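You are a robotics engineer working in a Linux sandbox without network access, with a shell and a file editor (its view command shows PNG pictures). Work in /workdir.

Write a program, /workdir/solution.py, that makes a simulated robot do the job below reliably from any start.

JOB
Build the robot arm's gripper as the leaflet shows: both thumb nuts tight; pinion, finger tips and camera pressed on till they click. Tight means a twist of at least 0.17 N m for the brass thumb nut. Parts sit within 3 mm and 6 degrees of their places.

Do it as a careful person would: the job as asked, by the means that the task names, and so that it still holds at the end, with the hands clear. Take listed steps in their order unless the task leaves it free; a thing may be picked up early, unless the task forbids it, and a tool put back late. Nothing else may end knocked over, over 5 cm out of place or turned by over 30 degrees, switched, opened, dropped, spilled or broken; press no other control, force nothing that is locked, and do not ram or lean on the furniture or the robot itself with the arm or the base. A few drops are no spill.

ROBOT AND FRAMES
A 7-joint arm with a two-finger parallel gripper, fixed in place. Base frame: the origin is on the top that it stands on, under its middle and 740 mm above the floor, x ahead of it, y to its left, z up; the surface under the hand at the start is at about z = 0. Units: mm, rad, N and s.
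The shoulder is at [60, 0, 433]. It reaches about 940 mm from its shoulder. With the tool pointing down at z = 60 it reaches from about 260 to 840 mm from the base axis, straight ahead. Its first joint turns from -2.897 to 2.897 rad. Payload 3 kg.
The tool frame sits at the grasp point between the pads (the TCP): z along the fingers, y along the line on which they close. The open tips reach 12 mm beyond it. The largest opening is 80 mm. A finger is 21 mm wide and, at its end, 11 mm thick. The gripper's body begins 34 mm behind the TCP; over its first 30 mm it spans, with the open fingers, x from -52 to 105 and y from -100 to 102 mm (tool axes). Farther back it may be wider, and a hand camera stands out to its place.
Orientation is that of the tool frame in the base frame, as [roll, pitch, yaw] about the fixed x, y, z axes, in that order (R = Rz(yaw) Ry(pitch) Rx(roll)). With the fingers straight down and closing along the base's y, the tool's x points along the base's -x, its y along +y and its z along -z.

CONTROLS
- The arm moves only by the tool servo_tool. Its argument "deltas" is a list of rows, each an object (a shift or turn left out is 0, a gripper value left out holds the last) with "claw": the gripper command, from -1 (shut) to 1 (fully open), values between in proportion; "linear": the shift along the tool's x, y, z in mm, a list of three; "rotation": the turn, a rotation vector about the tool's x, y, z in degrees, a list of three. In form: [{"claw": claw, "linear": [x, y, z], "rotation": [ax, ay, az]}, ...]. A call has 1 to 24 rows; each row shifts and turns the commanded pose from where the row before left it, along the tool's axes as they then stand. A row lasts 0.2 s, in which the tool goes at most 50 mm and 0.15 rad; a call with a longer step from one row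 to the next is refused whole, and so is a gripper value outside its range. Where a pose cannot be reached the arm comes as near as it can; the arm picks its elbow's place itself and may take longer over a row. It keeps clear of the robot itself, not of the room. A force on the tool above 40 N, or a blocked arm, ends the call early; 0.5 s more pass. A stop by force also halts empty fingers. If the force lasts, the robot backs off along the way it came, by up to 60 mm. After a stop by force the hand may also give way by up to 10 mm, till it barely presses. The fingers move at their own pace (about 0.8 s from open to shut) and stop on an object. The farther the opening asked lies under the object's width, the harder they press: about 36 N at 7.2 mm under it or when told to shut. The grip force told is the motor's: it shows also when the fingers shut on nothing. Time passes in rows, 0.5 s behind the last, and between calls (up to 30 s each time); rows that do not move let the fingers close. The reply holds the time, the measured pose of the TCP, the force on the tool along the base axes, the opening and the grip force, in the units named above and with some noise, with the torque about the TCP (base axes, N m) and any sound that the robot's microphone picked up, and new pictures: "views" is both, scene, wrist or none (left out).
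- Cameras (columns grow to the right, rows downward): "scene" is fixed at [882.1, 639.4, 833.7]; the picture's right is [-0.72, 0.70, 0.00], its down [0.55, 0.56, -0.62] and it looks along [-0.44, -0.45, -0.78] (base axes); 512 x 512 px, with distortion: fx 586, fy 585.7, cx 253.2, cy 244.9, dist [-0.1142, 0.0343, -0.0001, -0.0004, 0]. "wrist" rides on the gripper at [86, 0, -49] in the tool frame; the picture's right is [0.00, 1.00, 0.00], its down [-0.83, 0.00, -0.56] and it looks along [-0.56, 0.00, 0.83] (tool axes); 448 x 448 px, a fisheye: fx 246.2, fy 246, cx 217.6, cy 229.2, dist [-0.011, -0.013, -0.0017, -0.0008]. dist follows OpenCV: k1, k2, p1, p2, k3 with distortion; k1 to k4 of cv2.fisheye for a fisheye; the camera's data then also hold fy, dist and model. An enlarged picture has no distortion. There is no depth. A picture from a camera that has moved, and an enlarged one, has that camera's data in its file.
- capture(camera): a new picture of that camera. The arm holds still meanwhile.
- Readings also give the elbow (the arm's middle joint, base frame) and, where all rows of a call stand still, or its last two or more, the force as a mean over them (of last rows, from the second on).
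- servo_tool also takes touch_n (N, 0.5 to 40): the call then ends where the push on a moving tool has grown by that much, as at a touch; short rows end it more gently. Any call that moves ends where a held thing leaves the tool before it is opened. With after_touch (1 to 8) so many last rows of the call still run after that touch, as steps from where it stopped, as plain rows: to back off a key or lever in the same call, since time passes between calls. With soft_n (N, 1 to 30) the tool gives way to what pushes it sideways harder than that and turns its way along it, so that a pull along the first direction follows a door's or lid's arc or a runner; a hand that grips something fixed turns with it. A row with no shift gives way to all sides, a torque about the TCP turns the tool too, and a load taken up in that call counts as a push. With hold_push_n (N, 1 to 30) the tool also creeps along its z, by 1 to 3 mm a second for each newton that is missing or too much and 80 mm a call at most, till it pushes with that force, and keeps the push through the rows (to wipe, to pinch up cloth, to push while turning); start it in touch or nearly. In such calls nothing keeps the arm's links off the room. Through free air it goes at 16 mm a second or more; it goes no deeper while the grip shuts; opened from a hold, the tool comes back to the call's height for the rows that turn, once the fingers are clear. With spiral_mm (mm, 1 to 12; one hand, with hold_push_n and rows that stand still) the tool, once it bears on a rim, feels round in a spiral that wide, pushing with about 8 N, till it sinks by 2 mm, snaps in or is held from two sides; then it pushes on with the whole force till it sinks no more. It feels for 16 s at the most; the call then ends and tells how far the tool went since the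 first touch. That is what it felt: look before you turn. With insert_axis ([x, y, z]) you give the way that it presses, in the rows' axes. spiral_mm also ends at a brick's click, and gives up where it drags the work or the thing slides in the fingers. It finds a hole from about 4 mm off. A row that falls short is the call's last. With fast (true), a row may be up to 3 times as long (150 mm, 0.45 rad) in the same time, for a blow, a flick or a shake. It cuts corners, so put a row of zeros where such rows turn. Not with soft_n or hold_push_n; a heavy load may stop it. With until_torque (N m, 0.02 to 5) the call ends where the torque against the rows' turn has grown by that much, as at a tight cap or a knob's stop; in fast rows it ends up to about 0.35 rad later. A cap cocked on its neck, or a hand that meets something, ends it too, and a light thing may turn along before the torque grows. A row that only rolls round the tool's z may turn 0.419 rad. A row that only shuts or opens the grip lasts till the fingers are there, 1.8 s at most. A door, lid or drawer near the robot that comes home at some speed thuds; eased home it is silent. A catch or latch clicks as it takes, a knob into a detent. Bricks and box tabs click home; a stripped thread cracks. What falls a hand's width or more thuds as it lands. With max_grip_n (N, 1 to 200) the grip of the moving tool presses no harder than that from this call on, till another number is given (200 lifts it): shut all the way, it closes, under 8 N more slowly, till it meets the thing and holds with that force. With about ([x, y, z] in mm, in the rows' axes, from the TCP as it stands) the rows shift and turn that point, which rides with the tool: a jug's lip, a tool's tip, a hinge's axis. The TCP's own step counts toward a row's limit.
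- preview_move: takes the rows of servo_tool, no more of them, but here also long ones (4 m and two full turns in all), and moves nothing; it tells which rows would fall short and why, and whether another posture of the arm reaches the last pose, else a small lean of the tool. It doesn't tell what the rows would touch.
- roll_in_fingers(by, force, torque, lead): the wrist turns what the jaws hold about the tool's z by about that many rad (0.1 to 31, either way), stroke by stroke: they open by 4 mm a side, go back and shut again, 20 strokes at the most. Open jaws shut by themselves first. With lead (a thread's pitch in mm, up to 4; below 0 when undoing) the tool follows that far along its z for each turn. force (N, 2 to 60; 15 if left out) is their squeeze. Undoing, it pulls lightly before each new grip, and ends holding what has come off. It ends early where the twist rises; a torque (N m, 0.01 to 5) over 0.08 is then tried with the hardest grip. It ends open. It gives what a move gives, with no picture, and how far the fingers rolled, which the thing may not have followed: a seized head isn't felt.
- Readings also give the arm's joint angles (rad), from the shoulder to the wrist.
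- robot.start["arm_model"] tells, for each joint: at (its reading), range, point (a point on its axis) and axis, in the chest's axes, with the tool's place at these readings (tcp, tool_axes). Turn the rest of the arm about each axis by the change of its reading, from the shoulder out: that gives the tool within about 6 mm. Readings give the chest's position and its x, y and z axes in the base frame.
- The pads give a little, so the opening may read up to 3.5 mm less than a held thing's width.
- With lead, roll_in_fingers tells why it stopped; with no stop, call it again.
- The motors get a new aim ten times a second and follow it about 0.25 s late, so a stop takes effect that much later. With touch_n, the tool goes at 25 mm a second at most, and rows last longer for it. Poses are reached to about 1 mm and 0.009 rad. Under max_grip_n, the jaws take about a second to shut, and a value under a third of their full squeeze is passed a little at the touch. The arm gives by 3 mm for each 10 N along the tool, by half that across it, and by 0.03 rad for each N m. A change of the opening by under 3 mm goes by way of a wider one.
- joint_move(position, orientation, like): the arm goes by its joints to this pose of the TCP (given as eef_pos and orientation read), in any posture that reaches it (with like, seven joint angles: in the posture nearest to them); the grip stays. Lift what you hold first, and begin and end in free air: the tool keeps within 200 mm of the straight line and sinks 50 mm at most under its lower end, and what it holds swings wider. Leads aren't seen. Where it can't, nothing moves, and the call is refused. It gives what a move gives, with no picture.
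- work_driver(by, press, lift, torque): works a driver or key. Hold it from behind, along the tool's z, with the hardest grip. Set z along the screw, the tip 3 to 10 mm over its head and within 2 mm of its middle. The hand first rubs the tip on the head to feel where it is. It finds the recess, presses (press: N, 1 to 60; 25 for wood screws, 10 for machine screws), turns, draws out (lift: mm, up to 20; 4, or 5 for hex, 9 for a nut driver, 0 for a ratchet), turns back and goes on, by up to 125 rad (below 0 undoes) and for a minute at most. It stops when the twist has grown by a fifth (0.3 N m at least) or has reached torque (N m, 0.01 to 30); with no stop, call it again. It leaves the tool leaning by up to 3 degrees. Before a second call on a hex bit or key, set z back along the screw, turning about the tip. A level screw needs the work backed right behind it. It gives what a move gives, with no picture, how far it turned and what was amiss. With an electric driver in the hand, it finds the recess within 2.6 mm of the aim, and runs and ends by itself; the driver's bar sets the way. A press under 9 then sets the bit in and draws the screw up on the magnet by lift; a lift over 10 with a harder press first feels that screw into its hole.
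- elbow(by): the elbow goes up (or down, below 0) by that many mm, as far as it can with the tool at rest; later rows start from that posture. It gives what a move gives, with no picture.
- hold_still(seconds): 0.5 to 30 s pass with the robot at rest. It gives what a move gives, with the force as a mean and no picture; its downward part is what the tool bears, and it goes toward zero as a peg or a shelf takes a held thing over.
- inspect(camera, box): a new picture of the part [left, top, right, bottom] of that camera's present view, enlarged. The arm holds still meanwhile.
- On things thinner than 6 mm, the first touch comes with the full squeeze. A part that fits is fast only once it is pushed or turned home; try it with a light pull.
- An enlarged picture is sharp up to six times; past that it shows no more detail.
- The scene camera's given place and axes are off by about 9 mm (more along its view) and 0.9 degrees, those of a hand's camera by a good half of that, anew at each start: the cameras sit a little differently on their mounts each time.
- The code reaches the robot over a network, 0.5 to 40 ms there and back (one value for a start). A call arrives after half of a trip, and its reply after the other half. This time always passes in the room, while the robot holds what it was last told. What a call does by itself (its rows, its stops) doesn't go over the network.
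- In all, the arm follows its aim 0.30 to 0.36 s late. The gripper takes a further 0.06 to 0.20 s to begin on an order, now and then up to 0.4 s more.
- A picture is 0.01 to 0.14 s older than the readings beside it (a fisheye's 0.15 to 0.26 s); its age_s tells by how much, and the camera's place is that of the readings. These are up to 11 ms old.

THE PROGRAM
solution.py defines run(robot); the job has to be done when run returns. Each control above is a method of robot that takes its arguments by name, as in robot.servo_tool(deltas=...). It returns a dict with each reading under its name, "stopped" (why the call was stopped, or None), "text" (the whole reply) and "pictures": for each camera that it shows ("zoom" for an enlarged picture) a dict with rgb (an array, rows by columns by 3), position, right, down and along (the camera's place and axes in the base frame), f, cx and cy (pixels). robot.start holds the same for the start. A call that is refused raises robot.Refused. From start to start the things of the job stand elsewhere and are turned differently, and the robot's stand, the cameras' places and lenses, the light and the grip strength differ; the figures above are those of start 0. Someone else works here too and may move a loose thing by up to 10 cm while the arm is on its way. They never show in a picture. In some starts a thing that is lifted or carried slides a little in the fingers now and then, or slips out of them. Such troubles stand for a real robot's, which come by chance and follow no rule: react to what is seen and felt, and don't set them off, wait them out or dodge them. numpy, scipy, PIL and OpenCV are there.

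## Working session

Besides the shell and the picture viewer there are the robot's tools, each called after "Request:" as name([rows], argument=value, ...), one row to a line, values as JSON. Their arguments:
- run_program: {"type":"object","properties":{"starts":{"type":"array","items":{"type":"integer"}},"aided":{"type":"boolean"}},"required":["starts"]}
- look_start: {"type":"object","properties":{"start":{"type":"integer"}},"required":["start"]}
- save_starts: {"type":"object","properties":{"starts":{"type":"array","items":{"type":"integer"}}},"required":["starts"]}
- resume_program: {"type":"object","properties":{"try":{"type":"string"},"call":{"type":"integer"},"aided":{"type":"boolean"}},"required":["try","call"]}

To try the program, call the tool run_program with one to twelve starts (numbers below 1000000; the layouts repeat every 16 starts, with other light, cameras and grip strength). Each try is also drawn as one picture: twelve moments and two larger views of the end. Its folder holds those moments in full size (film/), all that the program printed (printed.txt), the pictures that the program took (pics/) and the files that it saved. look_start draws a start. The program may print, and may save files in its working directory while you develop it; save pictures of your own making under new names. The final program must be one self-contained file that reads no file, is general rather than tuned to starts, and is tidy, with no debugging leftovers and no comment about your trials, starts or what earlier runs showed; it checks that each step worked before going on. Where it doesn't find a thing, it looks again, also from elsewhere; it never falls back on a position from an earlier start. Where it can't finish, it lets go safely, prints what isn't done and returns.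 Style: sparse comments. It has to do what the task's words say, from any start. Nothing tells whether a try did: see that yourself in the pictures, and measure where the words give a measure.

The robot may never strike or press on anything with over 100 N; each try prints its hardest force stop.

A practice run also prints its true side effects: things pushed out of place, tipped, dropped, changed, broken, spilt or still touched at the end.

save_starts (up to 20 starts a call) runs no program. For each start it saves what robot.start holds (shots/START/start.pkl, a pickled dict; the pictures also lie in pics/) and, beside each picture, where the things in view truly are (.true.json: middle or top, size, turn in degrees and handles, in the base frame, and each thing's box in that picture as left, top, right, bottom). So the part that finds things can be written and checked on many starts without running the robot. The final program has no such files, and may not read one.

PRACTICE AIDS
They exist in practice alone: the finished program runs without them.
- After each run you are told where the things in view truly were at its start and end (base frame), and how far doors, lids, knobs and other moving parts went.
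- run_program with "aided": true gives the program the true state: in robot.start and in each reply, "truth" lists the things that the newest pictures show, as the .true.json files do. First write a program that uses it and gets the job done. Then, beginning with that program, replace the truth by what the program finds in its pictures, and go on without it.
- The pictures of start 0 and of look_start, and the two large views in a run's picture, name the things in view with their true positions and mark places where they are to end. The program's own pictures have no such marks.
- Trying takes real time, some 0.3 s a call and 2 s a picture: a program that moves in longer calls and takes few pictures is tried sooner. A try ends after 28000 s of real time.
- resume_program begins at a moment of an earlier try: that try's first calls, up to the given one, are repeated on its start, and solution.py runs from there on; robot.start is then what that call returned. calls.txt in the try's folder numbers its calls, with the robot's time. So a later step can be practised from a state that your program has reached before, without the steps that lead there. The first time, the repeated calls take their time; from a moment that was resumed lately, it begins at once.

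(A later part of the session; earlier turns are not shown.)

```bash
cd /workdir && cat dev/sight.py
```

```text
# ---------------------------------------------------------------- finding things

def table_tint(view):
    """The table's colour in this picture, or None if too little of it shows."""
    all_tints, tint = tints(view)[::3, ::3].reshape(-1, 3), np.array([-0.3, -0.08, 0])
    for spread in (0.15, 0.09, 0.09):
        near = all_tints[(np.linalg.norm((all_tints - tint)[:, :2], axis=1) < spread) & (all_tints[:, 2] > 3.7)]
        if len(near) < 0.03 * len(all_tints):
            return None
        tint = np.median(near, 0)
    return tint


def tints(view):
    r, g, b = np.moveaxis(np.log(cv2.GaussianBlur(view.rgb.astype(np.float32), (0, 0), 0.6) + 8), 2, 0)
    return np.dstack([r - g, b - g, g])


def colour_masks(view, table):
    red, blue, light = np.moveaxis(tints(view) - table, 2, 0)
    hue, strength = np.degrees(np.arctan2(blue, red)), np.hypot(red, blue)
    bare = ((strength < 0.1) & (light > -0.9)).astype(np.float32)
    light = light - cv2.blur(light * bare, (81, 81)) / (cv2.blur(bare, (81, 81)) + 0.01)
    plain = (hue > -8) & (hue < 58) & (strength > 0.16) & (strength < 0.48)
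    grey = (red > -0.06) & (strength < 0.48) & (light < np.where(plain, -0.02, -0.7))
    return {
        'table': (strength < 0.12) & (light > -0.65),
        'white': plain & (light > -0.3),
        'servo': grey,
        'bridge': grey,
        'jaw': (hue > 75) & (hue < 135) & (strength > 0.3),
        'tip': (hue > -12) & (hue < 15) & (strength > 0.55),
        'pinion': (hue > -40) & (hue < -12) & (strength > 0.45),
        'nut': (hue > -85) & (hue < -40) & (strength > 0.35),
        'camera': (hue > -178) & (hue < -115) & (strength > 0.13) & (light < 0.1),
    }


def evidence_for(kind, masks):
    """+1 where the picture has the kind's colour, below 0 where the kind cannot be, 0 where it does not tell."""
    coloured = np.any([masks[other] for other in ('jaw', 'tip', 'pinion', 'nut', 'camera')], 0)
    evidence = np.where(masks[kind], 1, np.where(coloured, -0.2, -1)).astype(np.float32)
    if kind in ('camera', 'servo', 'nut'):
        evidence[(evidence < 0) & ~masks['table']] = 0
    if kind == 'camera':
        evidence[evidence < 0] = -0.4
        evidence[masks['servo']] = 0.7
    return evidence


def covered(view, blocks, margin, nearer=1e6):
    """The pixels in which any of the blocks shows, or the rim of the lens."""
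    rows, columns = view.rgb.shape[:2]
    grid = np.stack(np.meshgrid(np.arange(1.5, columns, 4), np.arange(1.5, rows, 4)), -1)
    rays = view.rays(grid.reshape(-1, 2))
    hit = rays @ view.pose[:3, 2] < 0.56
    for solid, T in blocks:
        hit |= distance_to_block(view.pose[:3, 3], rays, solid, T, margin) < nearer
    return cv2.resize(hit.reshape(grid.shape[:2]).astype(np.float32), (columns, rows)) > 0.3


def silhouette(view, solids, T, scale=1.0):
    """The solids drawn on a small patch, and the patch's corner in the scaled picture."""
    rings = [view.project(apply(T, s.corners + s.radius * np.sign(s.corners - s.corners.mean(0)))) * scale for s in solids]
    corner = np.floor(np.concatenate(rings).min(0)).astype(int) - 5
    size = np.clip(np.ceil(np.concatenate(rings).max(0)).astype(int) + 6 - corner, 1, 2000)
    patch = np.zeros(size[::-1], np.uint8)
    for ring in rings:
        cv2.fillConvexPoly(patch, cv2.convexHull(np.round((ring - corner) * 16).astype(np.int32)), 1, shift=4)
    return patch, corner


def cut(image, corner, size):
    """A part of the image; zero where it lies outside."""
    shift = np.float32([[1, 0, -corner[0]], [0, 1, -corner[1]]])
    return cv2.warpAffine(image, shift, (int(size[0]), int(size[1])), flags=cv2.INTER_NEAREST)


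class Stencil:
    """Slides a kind's silhouette over the evidence near a place."""

    def __init__(self, view, evidence, kind, place):
        self.view, self.kind = view, kind
        self.per_mm = np.linalg.norm(np.diff(view.project([place, place + view.pose[:3, 0]]), axis=0))
        self.scale = scale = min(1.0, 55 / (np.linalg.norm(np.subtract(*bounds(SOLIDS[kind]))) * self.per_mm))
        self.small = cv2.warpAffine(cv2.GaussianBlur(evidence, (0, 0), 0.4 / scale), np.float32([[scale, 0, 0], [0, scale, 0]]),
                                    tuple(int(n * scale) + 1 for n in evidence.shape[::-1]))

    def slide(self, T, reach):
        """The best score within reach, and the shift in pixels that gives it."""
        slack = int(reach * self.per_mm * self.scale) + 2
        patch, corner = silhouette(self.view, SOLIDS[self.kind], T, self.scale)
        ring = cv2.dilate(patch, np.ones((7, 7), np.uint8)) - patch
        near = cut(self.small, corner - slack, np.array(patch.shape[::-1]) + 2 * slack)
        score = (cv2.matchTemplate(near, patch.astype(np.float32), cv2.TM_CCORR)
                 - cv2.matchTemplate(np.maximum(near, 0), ring.astype(np.float32), cv2.TM_CCORR)) / max(patch.sum(), 1)
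        _, top, _, at = cv2.minMaxLoc(score)
        return top, (np.array(at) - slack) / self.scale


def match(view, evidence, kind, poses, reach):
    """The kind in that one of the poses, shifted on the level, whose silhouette fits the evidence best."""
    stencil = Stencil(view, evidence, kind, Thing(kind, poses[0]).middle)
    score, shift, T = max(((*stencil.slide(T, reach), T) for T in poses), key=lambda option: option[0])
    middle = Thing(kind, T).middle
    return Thing(kind, shifted(T, view.on_level(view.project(middle) + shift, middle[2])[0] - middle), score)


def turned_poses(kind, place, count=24):
    """The kind upright with its middle over place, in all turns that look different."""
    middle = np.mean(bounds(SOLIDS[kind]), 0) * (1, 1, 0)
    period = 2 * np.pi / SYMMETRY[kind]
    turns = 1 if kind == 'nut' else max(count // SYMMETRY[kind], 4)
    return [flat(*place[:2], 0, k * period / turns) @ frame(-middle) for k in range(turns)]


def refine(view, thing, hiding=(), reaches=(8, 5, 3, 3)):
    """The thing after a fit of its place and turn; its score is the share of its outline found."""
    def pose(x):
        return shifted(thing.pose, (x[0], x[1], 0)) @ frame(axes=turn(thing.pose[2, :3] * x[2]))
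    features = (FEATURES if thing.upright else OUTLINES)[thing.kind]
    x, matched, _ = fit_edges(lambda x: [(view, pose(x), features, hiding)], np.zeros(3), (4, 4, 0.15), reaches)
    return Thing(thing.kind, pose(x), matched)


def find_held(view, held, spread):
    """A held part in the tool frame, as the picture shows it."""
    def pose(x):
        return frame(x[:3], turn(x[3:])) @ held.pose
    x, matched, _ = fit_edges(lambda x: [(view, view.tool @ pose(x), FEATURES[held.kind], ())], np.zeros(6), spread, (25, 16, 10, 6, 4, 3))
    return Thing(held.kind, pose(x), matched)


def find_slide(view, held):
    """How a held part has moved since it showed at that pose in the tool frame, and the share of its outline found.

    The pads leave it little freedom but to sink and to swing about their closing line.
    """
    sinking = -view.tool[2, :3] * (1, 0, 1)

    def slide(x):
        return frame(x[0] * sinking + (x[1], x[2], 0), turn((0, x[3], 0)))

    def attempt(sunk, freedom, reaches):
        x, matched, _ = fit_edges(lambda x: [(view, view.tool @ slide(x) @ held.pose, FEATURES[held.kind], ())],
                                  (sunk, 0, 0, 0), freedom * np.array([3, 0.4, 0.2, 0.05]), reaches)
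        return slide(x), matched

    unmoved = attempt(0, 0.01, (3,))
    moved = max((attempt(sunk, 1, (14, 9, 6, 4, 3)) for sunk in (0, 3, 6, 9)), key=lambda option: option[1])
    return moved if moved[1] > unmoved[1] + 0.12 else unmoved


def with_shaft(view, brass, T, score):
    """A servo at T, scored by whether brass shows where its shaft would be."""
    patch, corner = silhouette(view, [rod(0, 0, 6, 38, 47)], T)
    return Thing('servo', T, score + (0.1 if cut(brass.astype(np.uint8), corner, patch.shape[::-1])[patch > 0].any() else -0.2))


def spot(view, table, hiding, kinds=COUNT):
    """The loose parts that stand on the table in this picture."""
    masks = colour_masks(view, table)
    blind = covered(view, hiding, 3)
    found = []
    for kind in kinds:
        low, high = bounds(SOLIDS[kind])
        evidence = evidence_for(kind, masks) * ~blind
        tried = ~masks[kind]
        for _ in range(12):
            count, labels, stats, centres = cv2.connectedComponentsWithStats(((evidence > 0) & ~tried).astype(np.uint8))
            places = view.on_level(centres, 0.4 * high[2])
            area = stats[:, 4] * (np.linalg.norm(places - view.pose[:3, 3], axis=1) / view.focal[0]) ** 2
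            area /= np.prod(np.sort(high - low)[1:])
            likely = [i for i in range(1, count) if 0.1 < area[i] < 5 and stats[i, 4] > 12 and np.hypot(*places[i, :2]) < 1050]
            if not likely:
                break
            i = min(likely, key=lambda i: abs(np.log(area[i] / 0.8)))
            thing = match(view, evidence, kind, turned_poses(kind, places[i]), 0.5 * np.linalg.norm(high - low))
            thing = match(view, evidence, kind, [thing.pose @ flat(0, 0, 0, a) for a in (0, -0.13, -0.065, 0.065, 0.13)], 8)
            if kind == 'servo':
                thing = max((with_shaft(view, masks['nut'], T, thing.score)
                             for T in (thing.pose, thing.pose @ flat(-20, 0, 0, np.pi))), key=lambda t: t.score)
            patch, corner = silhouette(view, SOLIDS[kind], thing.pose)
            ring = cv2.dilate(patch, np.ones((9, 9), np.uint8)) > patch
            on_table = cut(masks['table'].astype(np.uint8), corner, patch.shape[::-1])[ring].mean()
            if thing.score > 0.3 and on_table > 0.25:
                found.append(thing)
                taken = cut(cv2.dilate(patch, np.ones((3, 3), np.uint8)), -corner, blind.shape[::-1]) > 0
                evidence[taken] = 0
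                blind |= taken & (kind == 'bridge' and thing.score > 0.55)
            else:
                tried |= labels == i
    kept = []
    for thing in sorted(found, key=lambda t: -t.score):
        if not any(thing.overlaps(other) for other in kept):
            kept.append(thing)
    return kept


def all_turns(kind):
    """Orientations some 22 degrees apart, without those that look alike."""
    sector = 2 * np.pi / SYMMETRY[kind] - 0.05
    ups = [up for up in product((-1, -0.4, 0, 0.4, 1), repeat=3)
           if np.abs(up).max() == 1 and np.arctan2(up[1], up[0]) % (2 * np.pi) < sector]
    tilts = [turn(unit(np.cross(up, UP) + (1e-6, 0, 0)) * np.arccos(unit(np.array(up))[2])) for up in ups]
    return [turn((0, 0, k * np.pi / 8)) @ tilt for tilt in tilts for k in range(16)]


def lumps(views, evidences, place, hiding):
    """The middles of the spaces near place that the pictures show filled, the largest first."""
    cells = np.moveaxis(np.mgrid[-96:97:4, -96:97:4, 2:120:4], 0, -1) + np.r_[place[:2], 0]
    points, votes = cells.reshape(-1, 3), []
    for view, evidence in zip(views, evidences):
        vote = sample(np.pad(evidence, 1), view.project(points).reshape(len(cells), -1, 2) + 1).ravel()
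        votes.append(vote * ~behind(view.pose[:3, 3], points, hiding))
    filled = ((np.array(votes) > 0.4).sum(0) > 1) & (np.min(votes, 0) > -0.3)
    labels, count = ndimage.label(filled.reshape(cells.shape[:3]))
    sizes = np.bincount(labels.ravel())[1:]
    return [cells[labels == i + 1].mean(0) for i in np.argsort(-sizes) if sizes[i] > 20]


def socket_shown(view, thing):
    """From 1 if the picture shows the part's socket where it would be, to -1 if it should but does not."""
    if thing.kind not in SOCKETS or -thing.pose[:3, 2] @ unit(view.pose[:3, 3] - thing.pose[:3, 3]) < 0.3:
        return 0.0
    hx, hy, z = SOCKETS[thing.kind]
    inner, outer = (sample(view.ink('light'), view.project(apply(thing.pose, np.c_[ring, np.full(36, z)]))[None])
                    for ring in (circle(0, 0, 0.6) * (hx, hy), circle(0, 0, 1) * (hx + 2.5, hy + 2.5)))
    return np.clip((0.85 - inner.mean() / outer.mean()) / 0.12, -1, 1)


def fit_lying(views, evidences, kind, place, hiding):
    """The kind near place, in the few ways of lying that fit the pictures best."""
    stencils = []
    for view, evidence in zip(views, evidences):
        hidden = covered(view, hiding, 1, np.linalg.norm(view.pose[:3, 3] - place) - 10)
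        stencils.append(Stencil(view, np.where(hidden, np.maximum(evidence, 0), evidence), kind, place))
    centre = SURFACES[kind].mean(0)

    def placed(axes, place, reach):
        scores, shifts = zip(*[stencil.slide(frame(place - axes @ centre, axes), reach) for stencil in stencils])
        rays = [view.rays(view.project(place) + shift)[0] for view, shift in zip(views, shifts)]
        across = [(np.eye(3) - np.outer(ray, ray)) * max(score, 0.01) for ray, score in zip(rays, scores)]
        return np.mean(scores), axes, np.linalg.solve(sum(across), sum(A @ view.pose[:3, 3] for A, view in zip(across, views)))

    def polished(axes, place):
        for step in (0.2, 0.12, 0.07):
            _, axes, place = max((placed(turn(step * np.array(way)) @ axes, place, 3) for way in product((0, -1, 1), repeat=3)),
                                 key=lambda option: option[0])

        def pose(x):
            return frame(place + x[:3], turn(x[3:]) @ axes) @ frame(-centre)
        x, matched, _ = fit_edges(lambda x: [(view, pose(x), OUTLINES[kind], hiding) for view in views], np.zeros(6),
                                  (2, 2, 2, 0.12, 0.12, 0.12), (8, 5, 3, 3))
        thing = Thing(kind, pose(x))
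        thing.score = (matched + np.mean([stencil.slide(thing.pose, 0)[0] for stencil in stencils])) / 2
        return thing

    starts = []
    for _, axes, middle in sorted((placed(axes, place, 10) for axes in all_turns(kind)), key=lambda option: -option[0])[:60]:
        alike = 2 if SYMMETRY[kind] > 2 else [0, 2]
        if len(starts) < 8 and all(np.abs((axes.T @ other)[alike, alike]).min() < 0.88 or axes[:, 2] @ other[:, 2] < 0 for other, _ in starts):
            starts.append((axes, middle))
    return [polished(*start) for start in starts]


def find_lying(views, table, kind, place, others):
    """The part of the kind near place, however and on whatever it lies; None if there is none."""
    dark = ('servo', 'bridge', 'camera', 'peg', 'stand')
    alike = [block for thing in others if thing.kind in (kind, 'leaflet') or {kind, thing.kind} <= set(dark) for block in thing.blocks]
    hiding = [block for thing in others if thing.kind != 'wall' for block in thing.blocks]
    evidences = []
    for view in views:
        tint = table_tint(view)
        evidences.append(evidence_for(kind, colour_masks(view, table if tint is None else tint)) * ~covered(view, alike + view.hand, 2))
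    props = cKDTree(np.concatenate([thing.points for thing in others]))

    def credit(thing):
        gap = min(thing.points[:, 2].min(), props.query(thing.points)[0].min())
        sockets = sum(socket_shown(view, thing) for view in views)
        return thing.score + 0.05 * sockets + 0.02 * thing.upright - 0.025 * np.clip(abs(gap - 0.8) - 1, 0, 4)

    for middle in lumps(views, evidences, place, hiding)[:3]:
        options = fit_lying(views, evidences, kind, middle, hiding)
        DEBUG(options=options)
        thing = max(options, key=credit)
        if thing.score > 0.45:
            return at_rest(thing, props.query(thing.points)[0].min() < 3)
    return None


def at_rest(thing, propped):
    """The thing levelled and set on the table, where it is near enough to that."""
    pose = thing.pose
    if pose[2, 2] > np.cos(0.12 if propped else 0.35):
        pose = flat(*thing.middle, yaw_of(pose)) @ frame(-apply(inverse(pose), thing.middle))
    low = pose[2, 3] if pose[2, 2] == 1 else apply(pose, SURFACES[thing.kind])[:, 2].min()
    return Thing(thing.kind, shifted(pose, -low * UP) if low < (2.5 if propped else 8) else pose, thing.score)


CELL = 5.0
GROUND = np.dstack([*np.meshgrid(*[np.arange(-220, 220) * CELL] * 2), np.zeros((440, 440))])


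def ground_map(view, image, z=0.0):
    """The image as seen from above, at a level, in the cells of GROUND."""
    places = GROUND + (0, 0, z)
    pixels = view.project(places.reshape(-1, 3)).reshape(*places.shape[:2], 2)
    seen = ((pixels > 0) & (pixels < np.array(image.shape[::-1]) - 1)).all(2) & (view.depth(places) > 50)
    return sample(image.astype(np.float32), pixels) * seen


def find_housing(view, table):
    """A white block with table all round it; which end is which is left open."""
    masks = colour_masks(view, table)
    radius = np.hypot(*np.mgrid[-28:29, -28:29]) * CELL
    disc, ring = radius < 55, (radius > 112) & (radius < 140)
    white, green = ground_map(view, masks['white'], 20), ground_map(view, masks['table'], 20)
    score = cv2.filter2D(white, -1, disc / disc.sum()) * cv2.filter2D(green, -1, ring / ring.sum())
    place = GROUND[np.unravel_index(np.argmax(score), score.shape)]
    evidence = np.where(masks['white'], 1, np.where(masks['table'], -1, 0.2)).astype(np.float32)
    housing = match(view, evidence, 'housing', turned_poses('housing', place, 48), 40)
    return housing if score.max() > 0.35 and housing.score > 0.5 else None


def find_leaflet(view, table, housing):
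    """The leaflet, by its lower edge: white behind it, table in front and beyond both ends."""
    masks = colour_masks(view, table)
    white, green = ground_map(view, masks['white']), ground_map(view, masks['table'])
    row, column = np.round(housing.pose[1::-1, 3] / CELL + len(white) / 2).astype(int)
    white, green, places = (m[max(row - 130, 0):row + 130, max(column - 130, 0):column + 130] for m in (white, green, GROUND))
    down_rows, across = np.mgrid[-52:53, -52:53] * CELL
    best, found = 0.45, None
    for yaw in np.radians(np.arange(0, 360, 3)):
        x, y = across * np.cos(yaw) + down_rows * np.sin(yaw), down_rows * np.cos(yaw) - across * np.sin(yaw)
        behind, front = (np.abs(x) < 205) & (y < 0) & (y > -45), (np.abs(x) < 210) & (y > 0) & (y < 20)
        ends = (np.abs(np.abs(x) - 230) < 18) & (np.abs(y + 5) < 8)
        score = (cv2.filter2D(white, -1, behind / behind.sum())
                 * cv2.filter2D(green, -1, 0.7 * front / front.sum() + 0.3 * ends / ends.sum()))
        score *= (housing.pose[:2, 3] - places[..., :2]) @ (-np.sin(yaw), np.cos(yaw)) > 60
        if score.max() > best:
            best = score.max()
            found = Thing('leaflet', flat(*places[np.unravel_index(np.argmax(score), score.shape)], yaw) @ LEAFLET_LEAN, best)
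    return found
```

```bash
cd /workdir && cat dev/job0.py dev/debug.py dev/spy_run.py
```

```text
# ---------------------------------------------------------------- getting about and looking

RANGE_BIAS = 0.6  # mm by which the housing's outline reads too far


class GiveUp(Exception):
    pass


class Scout:
    """Moves the hand about the room and keeps track of where things are."""

    def __init__(self, robot):
        self.robot = robot
        self.arm = Arm(robot)
        self.room = Room()
        self.table = None
        self.held = self.grip = None
        self.doubted = []
        self.upset = set()

    def empty_handed(self):
        return self.arm.width < self.grip.width - 4.5

    def gauge(self):
        """A function that tells how much room the hand and its load have at a pose."""
        blocks, points = hand_blocks(self.arm.width), self.room.points()
        if not self.held:
            return lambda T: clearance(T, blocks, points)
        load, tree = self.held.points[::3], cKDTree(points)
        return lambda T: min(clearance(T, blocks, points), apply(T, load)[:, 2].min(),
                             tree.query(apply(T, load), distance_upper_bound=20)[0].min() - 2)

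    def travel(self, goal):
        """Goes to goal by the lowest clear way; False if there is none."""
        arm, room_at = self.arm, self.gauge()
        if room_at(goal) < 1:
            return False

        def way_up(T, height):
            least = min(10.0, room_at(T) - 1.5)
            outward = turn((0, 0, bearing(T[:3, 3])))[:, 0]
            for out, back, slanting in product((0, 45, 90, -45), (0, 15, 40, 90), (True, False)):
                bend = shifted(backed(T, back), out * outward)
                corners = [T, backed(T, back), raised(bend, height * slanting), raised(bend, height)]
                way = lines_through(corners, 12)
                if all(map(in_reach, way)) and all(room_at(P) > least for P in way):
                    return corners
            return [T]

        def is_clear(first, last):
            shares = np.linspace(0, 1, int(np.abs(last - first) @ (50, 50, 30, 30, 15, 20, 8)) + 3)[1:]
            return all(room_at(arm.chain.forward(first + u * (last - first))[0]) > 9 for u in shares)

        near = np.linalg.norm((goal - arm.aim)[:2, 3]) < 40
        for height in (0 if near else 110, 130, 160, 200, 85, 260, 330):
            leave, arrive = way_up(arm.aim, height), way_up(goal, height)
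            first = arm.angles if np.allclose(leave[-1], arm.aim) else arm.chain.posture(leave[-1])
            last = arm.chain.posture(arrive[-1])
            if first is not None and last is not None and is_clear(first, last):
                if arm.along(leave) and is_clear(arm.angles, last) and arm.swing(arrive[-1], last) and arm.along(arrive[::-1]):
                    return True
                if arm.bumped:
                    raise GiveUp('the hand met something on its way')
                if self.held and self.empty_handed():
                    break
        return False

    def viewpoints(self, target, height, slants, suits):
        """Poses from which the camera sees the target, the handiest first."""
        turns = np.r_[wrist_turn(self.arm.aim), np.linspace(-1.57, 3.14, 7)]
        options = []
        for slant in slants:
            for side in np.arange(8 if slant else 1) * np.pi / 4:
                eye = target + height * np.array([np.tan(slant) * np.cos(side), np.tan(slant) * np.sin(side), 1])
                if not suits(unit(target - eye)):
                    continue
                for wrist, lean in product(turns, (0, -0.45) if slant > 0.6 else (0,)):
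                    axes = down(wrist + np.pi + bearing(eye)) @ turn((0, lean, 0))
                    T = frame(eye - axes @ self.arm.mount[:3, 3], axes)
                    column, row = self.arm.pixel_of(target, T)[0]
                    if 130 < column < 310 and 60 < row < 230 and in_reach(T):
                        effort = np.linalg.norm((T - self.arm.aim)[:3, 3]) + 90 * abs(wrist_turn(T) - turns[0])
                        options.append((effort + 500 * slant + abs(column - 218), len(options), eye, T))
        return [(eye, T) for _, _, eye, T in sorted(options)]

    def go_and_look(self, target, half, height, slants=(0, 0.3, 0.55, 0.75, 0.9), suits=lambda way: True, part=None):
        """A picture of the target from the best place that the hand can get to, or None."""
        options = self.viewpoints(target, height, slants, suits)
        if part:
            options.sort(key=lambda option: round(5 * behind(option[0], part.points[::20], self.room.blocks()).mean()))
        room_at = self.gauge()
        free = (T for _, T in options if room_at(T) > 10)
        for T in islice(free, 8):
            if self.travel(T):
                return self.arm.look(target, half)
        return None

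    def find_housing(self):
        """Finds housing and leaflet in the scene camera, then measures the housing with the hand's."""
        scene = View(self.robot.start['pictures']['scene'])
        for swing in (0.6, -1.2, 0.6, None):
            table = table_tint(scene)
            rough = None if table is None else find_housing(scene, table)
            leaflet = rough and find_leaflet(scene, table, rough)
            if leaflet:
                break
            if swing is None:
                raise GiveUp('the housing and the leaflet were not found')
            about = frame(SHOULDER) @ flat(0, 0, 0, swing) @ frame(-SHOULDER)
            self.arm.move(raised(self.arm.aim, 340))
            self.arm.move(about @ self.arm.aim, rest=2)
            scene = View(self.robot.capture(camera='scene')['pictures']['scene'])
        rough = refine(scene, rough, reaches=(4, 3, 2, 2))
        self.room.fixed += [rough, leaflet]
        self.calibrate(rough)
        rough.pose = rough.pose @ flat(0, 0, 0, np.pi * (rough.pose[:3, 0] @ self.room.housing.pose[:3, 0] < 0))
        error = self.room.housing.pose @ inverse(rough.pose)
        housing, leaflet = self.room.housing, Thing('leaflet', error @ leaflet.pose)
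        back = apply(inverse(housing.pose), leaflet.pose[:3, 3])[1]
        wall = Thing('wall', housing.pose @ flat(0, back, 0, np.pi * (back > 0)))
        self.room.fixed[1:] = [housing, Thing('peg', housing.pose), leaflet, wall]

    def calibrate(self, rough):
        """Fits the housing's place and the camera's mount together, from all round."""
        arm, place = self.arm, rough.pose[:3, 3]
        first = self.go_and_look(place + 30 * UP, 200, 250)
        self.table = first and table_tint(first)
        housing = self.table is not None and find_housing(first, self.table)
        if not housing:
            raise GiveUp('the hand camera does not find the housing')
        ends = [refine(first, Thing('housing', housing.pose @ flat(0, 0, 0, a))) for a in (0, np.pi)]
        housing = min(ends, key=lambda h: sample(first.ink('light'), first.project(apply(h.pose, (*PEG, 46)))[None])[0, 0])
        place, views = housing.pose[:3, 3], [first]
        stations = [(-1.5, -40, 0, 150, 0), (-1.5, 50, 50, 140, 0), (0, -20, -50, 140, 0), (0, -10, 0, 150, 0.3),
                    (1.6, -30, 0, 150, 0), (3.0, 10, 40, 140, -0.3), (3.0, -50, -30, 150, 0)]
        for wrist, back, side, height, tilt in stations if wrist_turn(arm.aim) < 0.8 else stations[::-1]:
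            axes = down(wrist + np.pi + bearing(place))
            if self.travel(frame(place + axes @ (back, side, -height), axes @ turn((0, tilt, 0)))):
                views.append(arm.look(place + 30 * UP, 90))
        mount = arm.mount

        def scene(x):
            for view in views:
                view.pose = view.tool @ mount @ frame(x[4:7], turn(x[7:]))
            return [(view, flat(*x[:4]), FEATURES['housing'], ()) for view in views]

        start = np.r_[place[:2], 0, yaw_of(housing.pose), np.zeros(6)]
        spread = (8, 8, 0.5, 0.05, 6, 6, 10, 0.015, 0.015, 0.015)
        DEBUG(views=views, housing=housing, mount=mount)
        x, matched, _ = fit_edges(scene, start, spread, (50, 35, 25, 16, 10, 6, 4, 3, 3))
        say('calibration', x.round(3), matched)
        if matched < 0.6:
            raise GiveUp('the housing could not be measured')
        self.room.housing = Thing('housing', flat(*x[:4]))
        arm.mount = frame((0, 0, RANGE_BIAS)) @ mount @ frame(x[4:7], turn(x[7:]))

    def note_parts(self, view):
        """Replaces what is known of the loose parts in view by what the picture shows."""
        table = table_tint(view)
        self.table = self.table if table is None else table
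        hiding = self.room.blocks() + view.hand
        seen = spot(view, self.table, hiding)
        self.room.bare |= ground_map(view, colour_masks(view, self.table)['table']) > 0.5
        DEBUG(survey=view, fixed=self.room.fixed + self.room.fitted, parts=seen)

        def grade(part):
            """How well the picture shows a part at that place."""
            pixels = view.project(part.points[::20])
            inside = ((pixels > 5) & (pixels < len(view.rgb) - 5)).all(1).mean()
            way = view.pose[:3, 3] - part.middle
            return (inside * (1 - behind(view.pose[:3, 3], part.points[::20], hiding).mean())) ** 3 * view.focal[0] * way[2] / (way @ way)

        for part in seen:
            part.grade = grade(part)
        kept = [old for old in self.room.loose if grade(old) < max(0.6 * old.grade, 0.2)]
        fresh = [new for new in seen if new.grade > 0.2 and self.room.holds(new) and not any(new.overlaps(old) for old in kept)]
        self.room.loose = kept + fresh
        return fresh

    def survey(self, wanted=None, turn_by=0.0):
        """Looks over the table on both sides of the housing; with a kind, only till one is seen."""
        for out in (1, 0, -1):
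            towards = turn((0, 0, turn_by)) @ self.room.housing.pose[:3, 0] * out
            view = self.go_and_look(self.room.housing.pose[:3, 3] + 260 * towards, 300, 290,
                                    (0.3, 0.55) if out else (0, 0.3), lambda way: way @ towards >= 0)
            if view and any(part.kind == wanted for part in self.note_parts(view)):
                return

    def look_closer(self, part):
        """The part as measured from close by, or None if it does not stand there."""
        view = self.go_and_look(part.middle, 100, 230, part=part)
        self.room.forget(part)
        seen = [new for new in (self.note_parts(view) if view else ()) if new.kind == part.kind]
        for new in sorted(seen, key=lambda p: np.linalg.norm(p.middle - part.middle)):
            fitted = refine(view, new, self.room.blocks())
            say('located', part.kind, fitted.middle[:2].round(1), round(np.degrees(yaw_of(fitted.pose))), round(new.score, 2), round(fitted.score, 2))
            if fitted.score > (0.6 if part.kind in ('servo', 'bridge') else 0.8):
                new.pose = fitted.pose
                return new
        return None

    def examine(self, part):
        """The part as measured from several sides, however it lies, or None if it is not there."""
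        place, views = part.middle, []
        for _ in range(3):
            ways = [unit(place - view.pose[:3, 3]) for view in views]
            view = self.go_and_look(place, 85, 160, (0.55, 0.75, 0.3), lambda way: all(way @ other < 0.78 for other in ways), part)
            views += [view] if view else []
        self.room.loose = [other for other in self.room.loose if other.kind != part.kind or np.linalg.norm(other.middle - place) > 30]
        DEBUG(examine=views, part=part, others=self.room.things(), table=self.table, truth=list(TRUTH))
        found = len(views) > 1 and find_lying(views, self.table, part.kind, place, self.room.things())
        if not found:
            say('examined', part.kind, 'nothing', len(views))
            return None
        say('examined', part.kind, found.middle.round(1), 'up', found.pose[:3, 2].round(2), 'low', found.points[:, 2].min().round(1), round(found.score, 2), len(views), near_truth(found.middle))
        self.room.loose = [other for other in self.room.loose if not other.overlaps(found)] + [found]
        return found

    def measure(self, part):
        first, second = (self.examine, self.look_closer) if part.kind in self.upset else (self.look_closer, self.examine)
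        return first(part) or second(part)

    def promise(self, part):
        doubts = sum(part.kind == other.kind and part.overlaps(other) for other in self.doubted)
        return part.score - np.linalg.norm(part.middle - self.room.housing.middle) / 1000 - 0.7 * doubts

    def locate(self, kind):
        """A loose part of the kind, measured from close by."""
        for turn_by in (0, 0.5, -0.5, 1.57, None):
            for _ in range(4):
                known = [part for part in self.room.loose if part.kind == kind and self.promise(part) > -1]
                if known:
                    guess = max(known, key=self.promise)
                    part = self.measure(guess)
                    if part:
                        return part
                    self.doubted.append(guess)
            if turn_by is not None:
                self.survey(kind, turn_by)
        part = self.examine(Thing(kind, shifted(self.room.housing.pose, RIM * UP)))
        if not part:
            raise GiveUp(f'no loose {kind} was found')
        return part


import pickle, time
np.set_printoptions(suppress=True, linewidth=200, precision=3)
LOG = []
def DEBUG(**k):
    for v in k.get('views', []): v.inks = {}
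    def plain(v):
        if isinstance(v, View): return dict(picture=v.picture, pose=v.pose.copy(), tool=getattr(v, 'tool', None), width=getattr(v, 'width', None))
        if isinstance(v, Thing): return (v.kind, v.pose.copy(), v.score)
        if isinstance(v, (list, tuple)): return [plain(u) for u in v]
        return v
    with open('log.pkl', 'ab') as f: pickle.dump({n: plain(v) for n, v in k.items()}, f)
_look = Arm.look
def look(self, *a):
    v = _look(self, *a); v.width = self.width; return v
Arm.look = look
class Spy:
    def __init__(s, robot): s.r = robot; s.n = 0
    def __getattr__(s, name):
        f = getattr(s.r, name)
        if name in ('start', 'Refused'): return f
        def call(**k):
            r = f(**k); s.n += 1
            with open('spy.txt', 'a') as o:
                keep = [l for l in r['text'].split('\n') if not l.startswith(('chest', 'elbow'))]
                o.write(f"{s.n} {name} {({a: b for a, b in k.items() if a != 'deltas'})} rows={len(k.get('deltas', []))} | " + ' | '.join(keep) + '\n')
            if r.get('truth'): TRUTH[:] = r['truth']
            return r
        return call
TRUTH = []

def say(*a):
    with open('say.txt', 'a') as f: print(*a, file=f)
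_print = print
def print(*a, **k):
    _print(*a, **k)
    if not k: say('!!', *a)

def near_truth(place):
    t = sorted(TRUTH, key=lambda t: np.linalg.norm(np.array(t['centre']) - place))[:1]
    return [(t[0]['name'].split()[-1], t[0]['centre'], t[0]['yaw'], t[0].get('tilt'))] if t else []

def true_in_hand(self):
    """True middle of the held part minus the believed one, in the tool frame."""
    m = apply(self.arm.pose, self.held.middle)
    t = sorted(TRUTH, key=lambda t: np.linalg.norm(np.array(t['centre']) - m))[:1]
    return t and ('true', ((np.array(t[0]['centre']) - m) @ self.arm.pose[:3, :3]).round(1), t[0].get('tilt'))

def true_on_housing(self, part):
    return [(apply(inverse(self.room.housing.pose), t['centre']).round(1), t['yaw'], t['tilt']) for t in TRUTH if np.linalg.norm(np.array(t['centre']) - part.middle) < 8][:1]

def _say(self, tag):
    r = self.arm.reply
    extra = [l[:50] for l in r['text'].split('\n') if l.startswith(('heard', 'stopped', 'spiral', 'felt'))]
    say(tag, r['time'], apply(inverse(self.room.housing.pose), self.arm.pose[:3, 3]).round(1), 'F', self.arm.force.round(1), 'w', r['grip_width'], *extra)
Scout.say = _say


_run = run
def run(robot):
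    _run(Spy(robot))
```

```bash
cd /workdir && cat dev/job1.py
```

```text
# ---------------------------------------------------------------- taking up and setting down

class Astray(Exception):
    """A part is not where, or not held how, it was taken to be."""


class Handler(Scout):
    def __init__(self, robot):
        super().__init__(robot)
        self.first_sight = None
        self.failed_grips = []

    def pick(self, part, grip, opening):
        """Takes the part up; False if the hand cannot get to it."""
        arm = self.arm
        if any(np.allclose(part.pose @ grip.pose, T, atol=(0.1, 0.1, 0.1, 3)) for T in self.failed_grips):
            return False
        arm.grip(opening)
        if not self.travel(backed(part.pose @ grip.pose, grip.depth + 20)):
            return False
        self.confirm(part)
        T = part.pose @ grip.pose
        if arm.move(backed(T, grip.depth + 5), 5, touch_n=6):
            arm.settle(backed(T, grip.depth + 5))
            arm.move(T, 5, touch_n=5)
        self.say('down')
        if np.linalg.norm((arm.pose - T)[:3, 3]) < 4:
            arm.grip(0)
        if not grip.width - 4 < arm.width < max(grip.width, grip.span) + 1.5:
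            self.say('missed')
            arm.grip(opening)
            arm.move(backed(T, grip.depth + 20), 15)
            self.upset.add(part.kind)
            self.failed_grips.append(T)
            raise Astray(f'the fingers did not close on the {part.kind}')
        self.room.forget(part)
        self.size_up(part, grip)
        arm.move(shifted(backed(arm.aim, 15), 5 * UP), 10)
        self.check_hold()
        return True

    def confirm(self, part):
        """A last look at the part before the fingers go down on it."""
        view, hiding = self.arm.look(part.middle, part.radius + 12), self.room.blocks()
        if behind(view.pose[:3, 3], part.points[::10], hiding).mean() < 0.6:
            now = refine(view, part, hiding, (20, 12, 8, 5, 3, 3))
            DEBUG(close=view, part=now)
            say('close', (now.middle - part.middle)[:2].round(1), rotation_between(part.pose, now.pose)[2].round(3), round(now.score, 2))
            if now.score < (0.5 if part.upright else 0.3) or np.linalg.norm(now.middle - part.middle) > 4:
                raise Astray(f'the {part.kind} is not where it was seen')
            part.pose = now.pose

    def size_up(self, part, grip):
        """Works out how the part sits in the fingers, which have centred it and turned it square."""
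        arm = self.arm
        miss = inverse(arm.pose) @ part.pose @ grip.pose
        pitch = turn(rotation_between(np.eye(4), miss) * (0, 1, 0))
        self.grip, self.held = grip, Thing(part.kind, frame(miss[:3, 3] * (1, 0, 1), pitch) @ inverse(grip.square))
        if grip not in GRIPS[part.kind]:
            return
        view = self.look_at_held()
        seen = find_held(view, self.held, (3, 0.5, 0.1, 0.001, 0.001, 0.03))
        DEBUG(inhand=view, held=self.held, seen=seen, truth=list(TRUTH))
        say('held', (self.held.pose @ grip.square)[:3, 3].round(1), (seen.pose @ inverse(self.held.pose))[:3, 3].round(1), round(seen.score, 2), 'w', arm.width, round(grip.width, 1), true_in_hand(self))
        pushed = (seen.pose @ inverse(self.held.pose))[0, 3]
        if seen.score > 0.5 and abs(pushed) > 1.3:
            self.held.pose[0, 3] += pushed
        self.first_sight = find_held(view, self.held, (3, 0.5, 3, 0.01, 0.08, 0.02))

    def look_at_held(self):
        view = self.arm.look(apply(self.arm.pose, self.held.middle), self.held.radius + 10)
        alike = [thing for thing in self.room.things() if thing.kind == self.held.kind and view.depth(thing.points).min() > 20]
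        view.hand += [(solid, thing.pose) for thing in alike for solid in SOLIDS[thing.kind]]
        return view

    def note_sliding(self):
        """Looks whether the part has slid in the fingers; False if its pose there is no longer known."""
        view = self.look_at_held()
        slide, matched = find_slide(view, self.first_sight)
        moved = np.linalg.norm(apply(slide, self.held.points) - self.held.points, axis=1).max()
        DEBUG(inhand=view, held=self.first_sight, slide=slide, truth=list(TRUTH))
        say('slide', slide[:3, 3].round(1), rotation_between(np.eye(4), slide).round(3), round(moved, 1), round(self.first_sight.score, 2), round(matched, 2), true_in_hand(self), 'SLID' if moved > 1.2 or matched < 0.35 else '')
        if moved > 1.2:
            self.held.pose, self.first_sight.pose = slide @ self.held.pose, slide @ self.first_sight.pose
        return matched > 0.35

    def check_hold(self):
        if self.empty_handed():
            self.say('DROPPED')
            kind, place = self.held.kind, apply(self.arm.pose, self.held.middle)
            self.held = None
            points = self.room.points()
            floor = points[np.linalg.norm((points - place)[:, :2], axis=1) < 8, 2].max(initial=0)
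            self.expect(Thing(kind, shifted(turned_poses(kind, place)[0], floor * UP)))
            raise Astray(f'the {kind} slipped out of the fingers')

    def expect(self, part):
        """Notes a part that may have tumbled, to be looked for first and with care."""
        part.score = 2.0
        self.room.loose.append(part)
        self.upset.add(part.kind)

    def carry(self, where, height):
        """Brings the held part to that height over its place; False if there is no way."""
        reached = self.travel(shifted(where @ inverse(self.held.pose), height * UP))
        self.check_hold()
        return reached

    def put_aside(self, seat, lie=None):
        """Sets the held part down on bare table."""
        arm, part = self.arm, Thing(self.held.kind, self.arm.pose @ self.held.pose)
        places = islice(free_places(self.room, part, self.grip, seat, lie), 4)
        there = next((there for there in places if self.carry(there, 25)), None)
        if there is None:
            raise GiveUp(f'there is no place to set the {part.kind} down')
        arm.move(shifted(there @ inverse(self.held.pose), -8 * UP), 4, touch_n=3)
        self.say('set down')
        self.check_hold()
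        arm.ease_off()
        arm.grip(self.grip.width + 12)
        self.held, part.pose = None, there
        if lie is None:
            self.room.loose.append(part)
        else:
            self.expect(part)
        arm.move(backed(arm.aim, self.grip.depth + 20), 15)

    def shift(self, part, seat):
        """Moves an awkwardly placed part to where it can be gripped for fitting, or turns a toppled one toward upright."""
        points = self.room.points(without=part)
        ways = ((*way, None) for way in shifting_grips(points, part)) if part.upright else righting_grips(points, part)
        for grip, opening, lie in islice(ways, 15):
            say('shift', part.kind, grip.note)
            if next(free_places(self.room, part, grip, seat, lie), None) is not None and self.pick(part, grip, opening):
                return self.put_aside(seat, lie)
        self.doubted.append(part)
        raise Astray(f'the hand cannot get at the {part.kind}')


# ---------------------------------------------------------------- the job

class Step:
    """A part's place on the housing, and how far above it the part first meets its guide."""

    def __init__(self, name, kind, place, entry):
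        self.name, self.kind, self.seat, self.entry = name, kind, flat(*place), entry


STEPS = [
    Step('servo', 'servo', (0, 0, 7, 0), 28),
    Step('pinion', 'pinion', (0, 0, 46.6, 0), 7),
    *[Step(f'jaw {k + 1}', 'jaw', (side * JAW_POST, 0, DECK, k * np.pi), 23.5) for k, side in enumerate((1, -1))],
    Step('bridge plate', 'bridge', (0, 0, POST_TOP, 0), 15.5),
    *[Step(f'thumb nut {k + 1}', 'nut', (0, y, POST_TOP + 4, 0), 11.5) for k, y in enumerate(STUDS)],
    *[Step(f'finger tip {k + 1}', 'tip', (side * JAW_POST, 0, DECK + 43.8, 0), 13.5) for k, side in enumerate((1, -1))],
    Step('camera', 'camera', (*PEG, DECK, 0), 12),
]
CLICKING = ('pinion', 'tip', 'camera')
PITCH = 1.0  # mm a turn
TIGHT = 0.17  # N m


class Builder(Handler):
    def __init__(self, robot):
        super().__init__(robot)
        self.shortfalls = []

    def build(self):
        self.find_housing()
        self.survey()
        say([(p.kind[:3], *p.middle[:2].round().astype(int).tolist()) for p in self.room.loose])
        self.clear_surroundings()
        for step in STEPS:
            self.fit(step)

    def seat_of(self, step):
        return self.room.housing.pose @ step.seat

    def clear_surroundings(self):
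        """Moves parts off the housing that the growing assembly would shut in."""
        housing = self.room.housing
        for index, step in {step.kind: (index, step) for index, step in enumerate(STEPS)}.values():
            points = np.concatenate([housing.points, *[Thing(s.kind, self.seat_of(s)).points for s in STEPS[:index]]])
            for part in [p for p in self.room.loose if p.kind == step.kind and np.linalg.norm(p.middle - housing.middle) < 160]:
                if index and not any(shifting_grips(points, part, 0.7)):
                    try:
                        part = self.measure(part)
                        if part:
                            self.shift(part, self.seat_of(step))
                    except Astray as trouble:
                        print(f'Making room: {trouble}.')

    def fit(self, step):
        seat = self.seat_of(step)
        say('==', step.name, self.arm.reply['time'])
        for _ in range(14):
            try:
                if self.held:
                    self.put_aside(seat)
                part = self.locate(step.kind)
                grips = fitting_grips(self.room.points(without=part), part, seat, wrist_turn(self.arm.aim)) if part.upright else []
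                for grip, opening, turned in grips[:3]:
                    if self.pick(part, grip, opening):
                        return self.install(step, turned)
                self.shift(part, seat)
            except Astray as trouble:
                print(f'{step.name.capitalize()}: {trouble}.')
        raise GiveUp(f'the {step.name} could not be fitted')

    def install(self, step, seat):
        arm, room = self.arm, self.room
        if step.kind == 'nut':
            seat = seat @ flat(0, 0, 0, 2.8 - wrist_turn(seat @ inverse(self.held.pose)))
        top = max(thing.points[:, 2].max() for thing in (room.housing, *room.fitted))
        if not self.carry(seat, top + 14 - seat[2, 3]):
            raise Astray('the hand cannot bring it to its place')
        if not any(self.insert(step, seat) for _ in range(3)):
            self.upset.add(step.kind)
            raise Astray('it does not go in')
        home, self.held = seat @ inverse(self.held.pose), None
        if step.kind == 'nut':
            self.screw_down(step, np.r_[seat[:2, 3], home[2, 3]])
        arm.grip(self.grip.width + 6)
        arm.move(raised(arm.aim, top + 45), 15)
        part = Thing(step.kind, seat)
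        if step.kind in CLICKING and not arm.clicked:
            self.expect(part)
            raise Astray('its catch has let go')
        if not self.is_seated(part):
            self.upset.add(step.kind)
            raise Astray('it is not seen in its place')
        room.fitted.append(part)

    def insert(self, step, seat):
        """Lowers the held part onto its guide and presses it home; False, with the part lifted off, if it sticks."""
        arm = self.arm
        arm.move(shifted(seat @ inverse(self.held.pose), (step.entry + 8) * UP), 15, rest=2, touch_n=8)
        self.check_hold()
        known = self.note_sliding()
        P = seat @ inverse(self.held.pose)
        if not known or np.linalg.norm(lean_of(P)) > 0.12 or clearance(P, hand_blocks(self.grip.width + 6), self.room.points()) < 0.3:
            raise Astray('it has slid in the fingers')
        over = shifted(P, (step.entry + 4) * UP)
        arm.settle(over)
        arm.clicked = False
        arm.move(shifted(P, -1.5 * UP), 3, touch_n=4)
        self.say('in')
        self.check_hold()
        arm.press(5)
        self.say(f'pressed, left {(arm.pose - P)[2, 3]:.1f}')
        if (arm.pose - P)[2, 3] > step.entry - 2.5 and step.kind != 'pinion':
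            arm.press(10, spiral_mm=3)
            self.say(f'SPIRAL, left {(arm.pose - P)[2, 3]:.1f}')
        if step.kind != 'nut' and not arm.clicked and (arm.pose - P)[2, 3] > 1.5:
            arm.press(10, rows=12)
            self.say(f'pressed 10, left {(arm.pose - P)[2, 3]:.1f}')
        left = (arm.pose - P)[2, 3]
        arm.ease_off()
        self.check_hold()
        if self.click_home(P) if step.kind in CLICKING else left < (step.entry - 2.5 if step.kind == 'nut' else 2):
            return True
        arm.move(raised(arm.aim, over[2, 3] + 4), 5, touch_n=15)
        return False

    def click_home(self, P):
        """Pushes the held part home briskly, a few times if need be, till its catch is heard to take."""
        arm = self.arm
        for _ in range(5):
            if arm.clicked or (arm.pose - P)[2, 3] > 3:
                break
            arm.move(shifted(arm.aim, 4.5 * UP), 3, rest=2)
            arm.move(shifted(arm.aim, -7.5 * UP), 3, rest=2)
            self.say('brisk')
            arm.ease_off()
        return arm.clicked

    def screw_down(self, step, home):
        """Runs the nut down, stroke by stroke, with a light grip that slips once it bears; then tightens it."""
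        arm = self.arm
        first, last = arm.chain.limits[:, 6] + (0.3, -0.25)
        place, peaks = np.r_[home[:2], arm.pose[2, 3]], []
        for _ in range(20):
            arm.grip(0, 10)
            if self.empty_handed():
                self.upset.add(step.kind)
                raise Astray('it has left its stud')
            place[2] = max(place[2] - PITCH * (last - arm.angles[6]) / (2 * np.pi), home[2])
            arm.spin(last, place)
            bears = arm.twist > 0.06 and place[2] < home[2] + 2
            self.say(f'stroke {arm.twist:.2f}')
            arm.grip(self.grip.width + 6)
            arm.spin(first, place)
            if bears or place[2] == home[2]:
                peaks.append(self.tighten(place))
                if peaks[-1] > TIGHT + 0.015:
                    return
                if sum(peak > 0.12 for peak in peaks) > 2:
                    self.shortfalls.append(f'The {step.name} is tight only to about {max(peaks):.2f} N m.')
                    return
        raise GiveUp(f'the {step.name} does not run down')

    def tighten(self, place):
        """Turns on with a firm grip till the nut is well tight or the fingers slip; the highest twist felt."""
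        arm, twists, peak = self.arm, [], 0.0
        arm.grip(0, 32)
        while len(twists) < (24 if peak > 0.08 else 10) and peak < TIGHT + 0.07:
            arm.spin(arm.angles[6] + 0.06, place)
            twists.append(arm.twist)
            peak = max(peak, sum(twists[-3:]) / 3)
        self.say(f'tight {peak:.3f} {arm.reply["grasp_force"]} {twists}')
        arm.grip(self.grip.width + 6)
        return peak

    def is_seated(self, part):
        """Whether the part shows in its place: at a glance, or else from several sides."""
        view = self.arm.look(part.middle, part.radius + 15)
        seen = refine(view, part, [block for thing in self.room.fitted for block in thing.blocks], (12, 8, 5, 3, 3))
        DEBUG(after=view, fixed=[seen])
        say('seated', (seen.middle - part.middle)[:2].round(1), rotation_between(part.pose, seen.pose)[2].round(3), round(seen.score, 2), true_on_housing(self, part))
        if part.kind == 'nut' or seen.score > 0.4 and np.linalg.norm(seen.middle - part.middle) < 3.5:
            return True
        self.room.loose.append(part)
        seen = self.examine(part)
        if seen and seen.upright and np.linalg.norm(seen.middle - part.middle) < 3.5:
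            self.room.forget(seen)
            return True
        return False

    def withdraw(self):
        """Sets down what is still held and takes the hand clear of the work."""
        arm = self.arm
        if self.held:
            with suppress(GiveUp, Astray):
                self.put_aside(self.seat_of(STEPS[len(self.room.fitted)]))
        if self.held:
            arm.move(shifted(arm.aim, -arm.pose[2, 3] * UP), 5, touch_n=3)
            arm.grip(self.grip.width + 12)
            self.held = None
            arm.move(backed(arm.aim, 40), 5, touch_n=10)
        with suppress(GiveUp):
            if not self.travel(raised(arm.aim, 220)):
                arm.move(backed(arm.aim, 40), 5, touch_n=10)


def run(robot):
    builder = Builder(robot)
    try:
        builder.build()
    except (GiveUp, robot.Refused) as why:
        print(f'Stopped: {why}.')
    builder.withdraw()
    left = [step.name for step in STEPS[len(builder.room.fitted):]]
    if left:
        builder.shortfalls.append(f'Not fitted: {", ".join(left)}.')
    print(' '.join(builder.shortfalls) or 'The gripper is built.')
```

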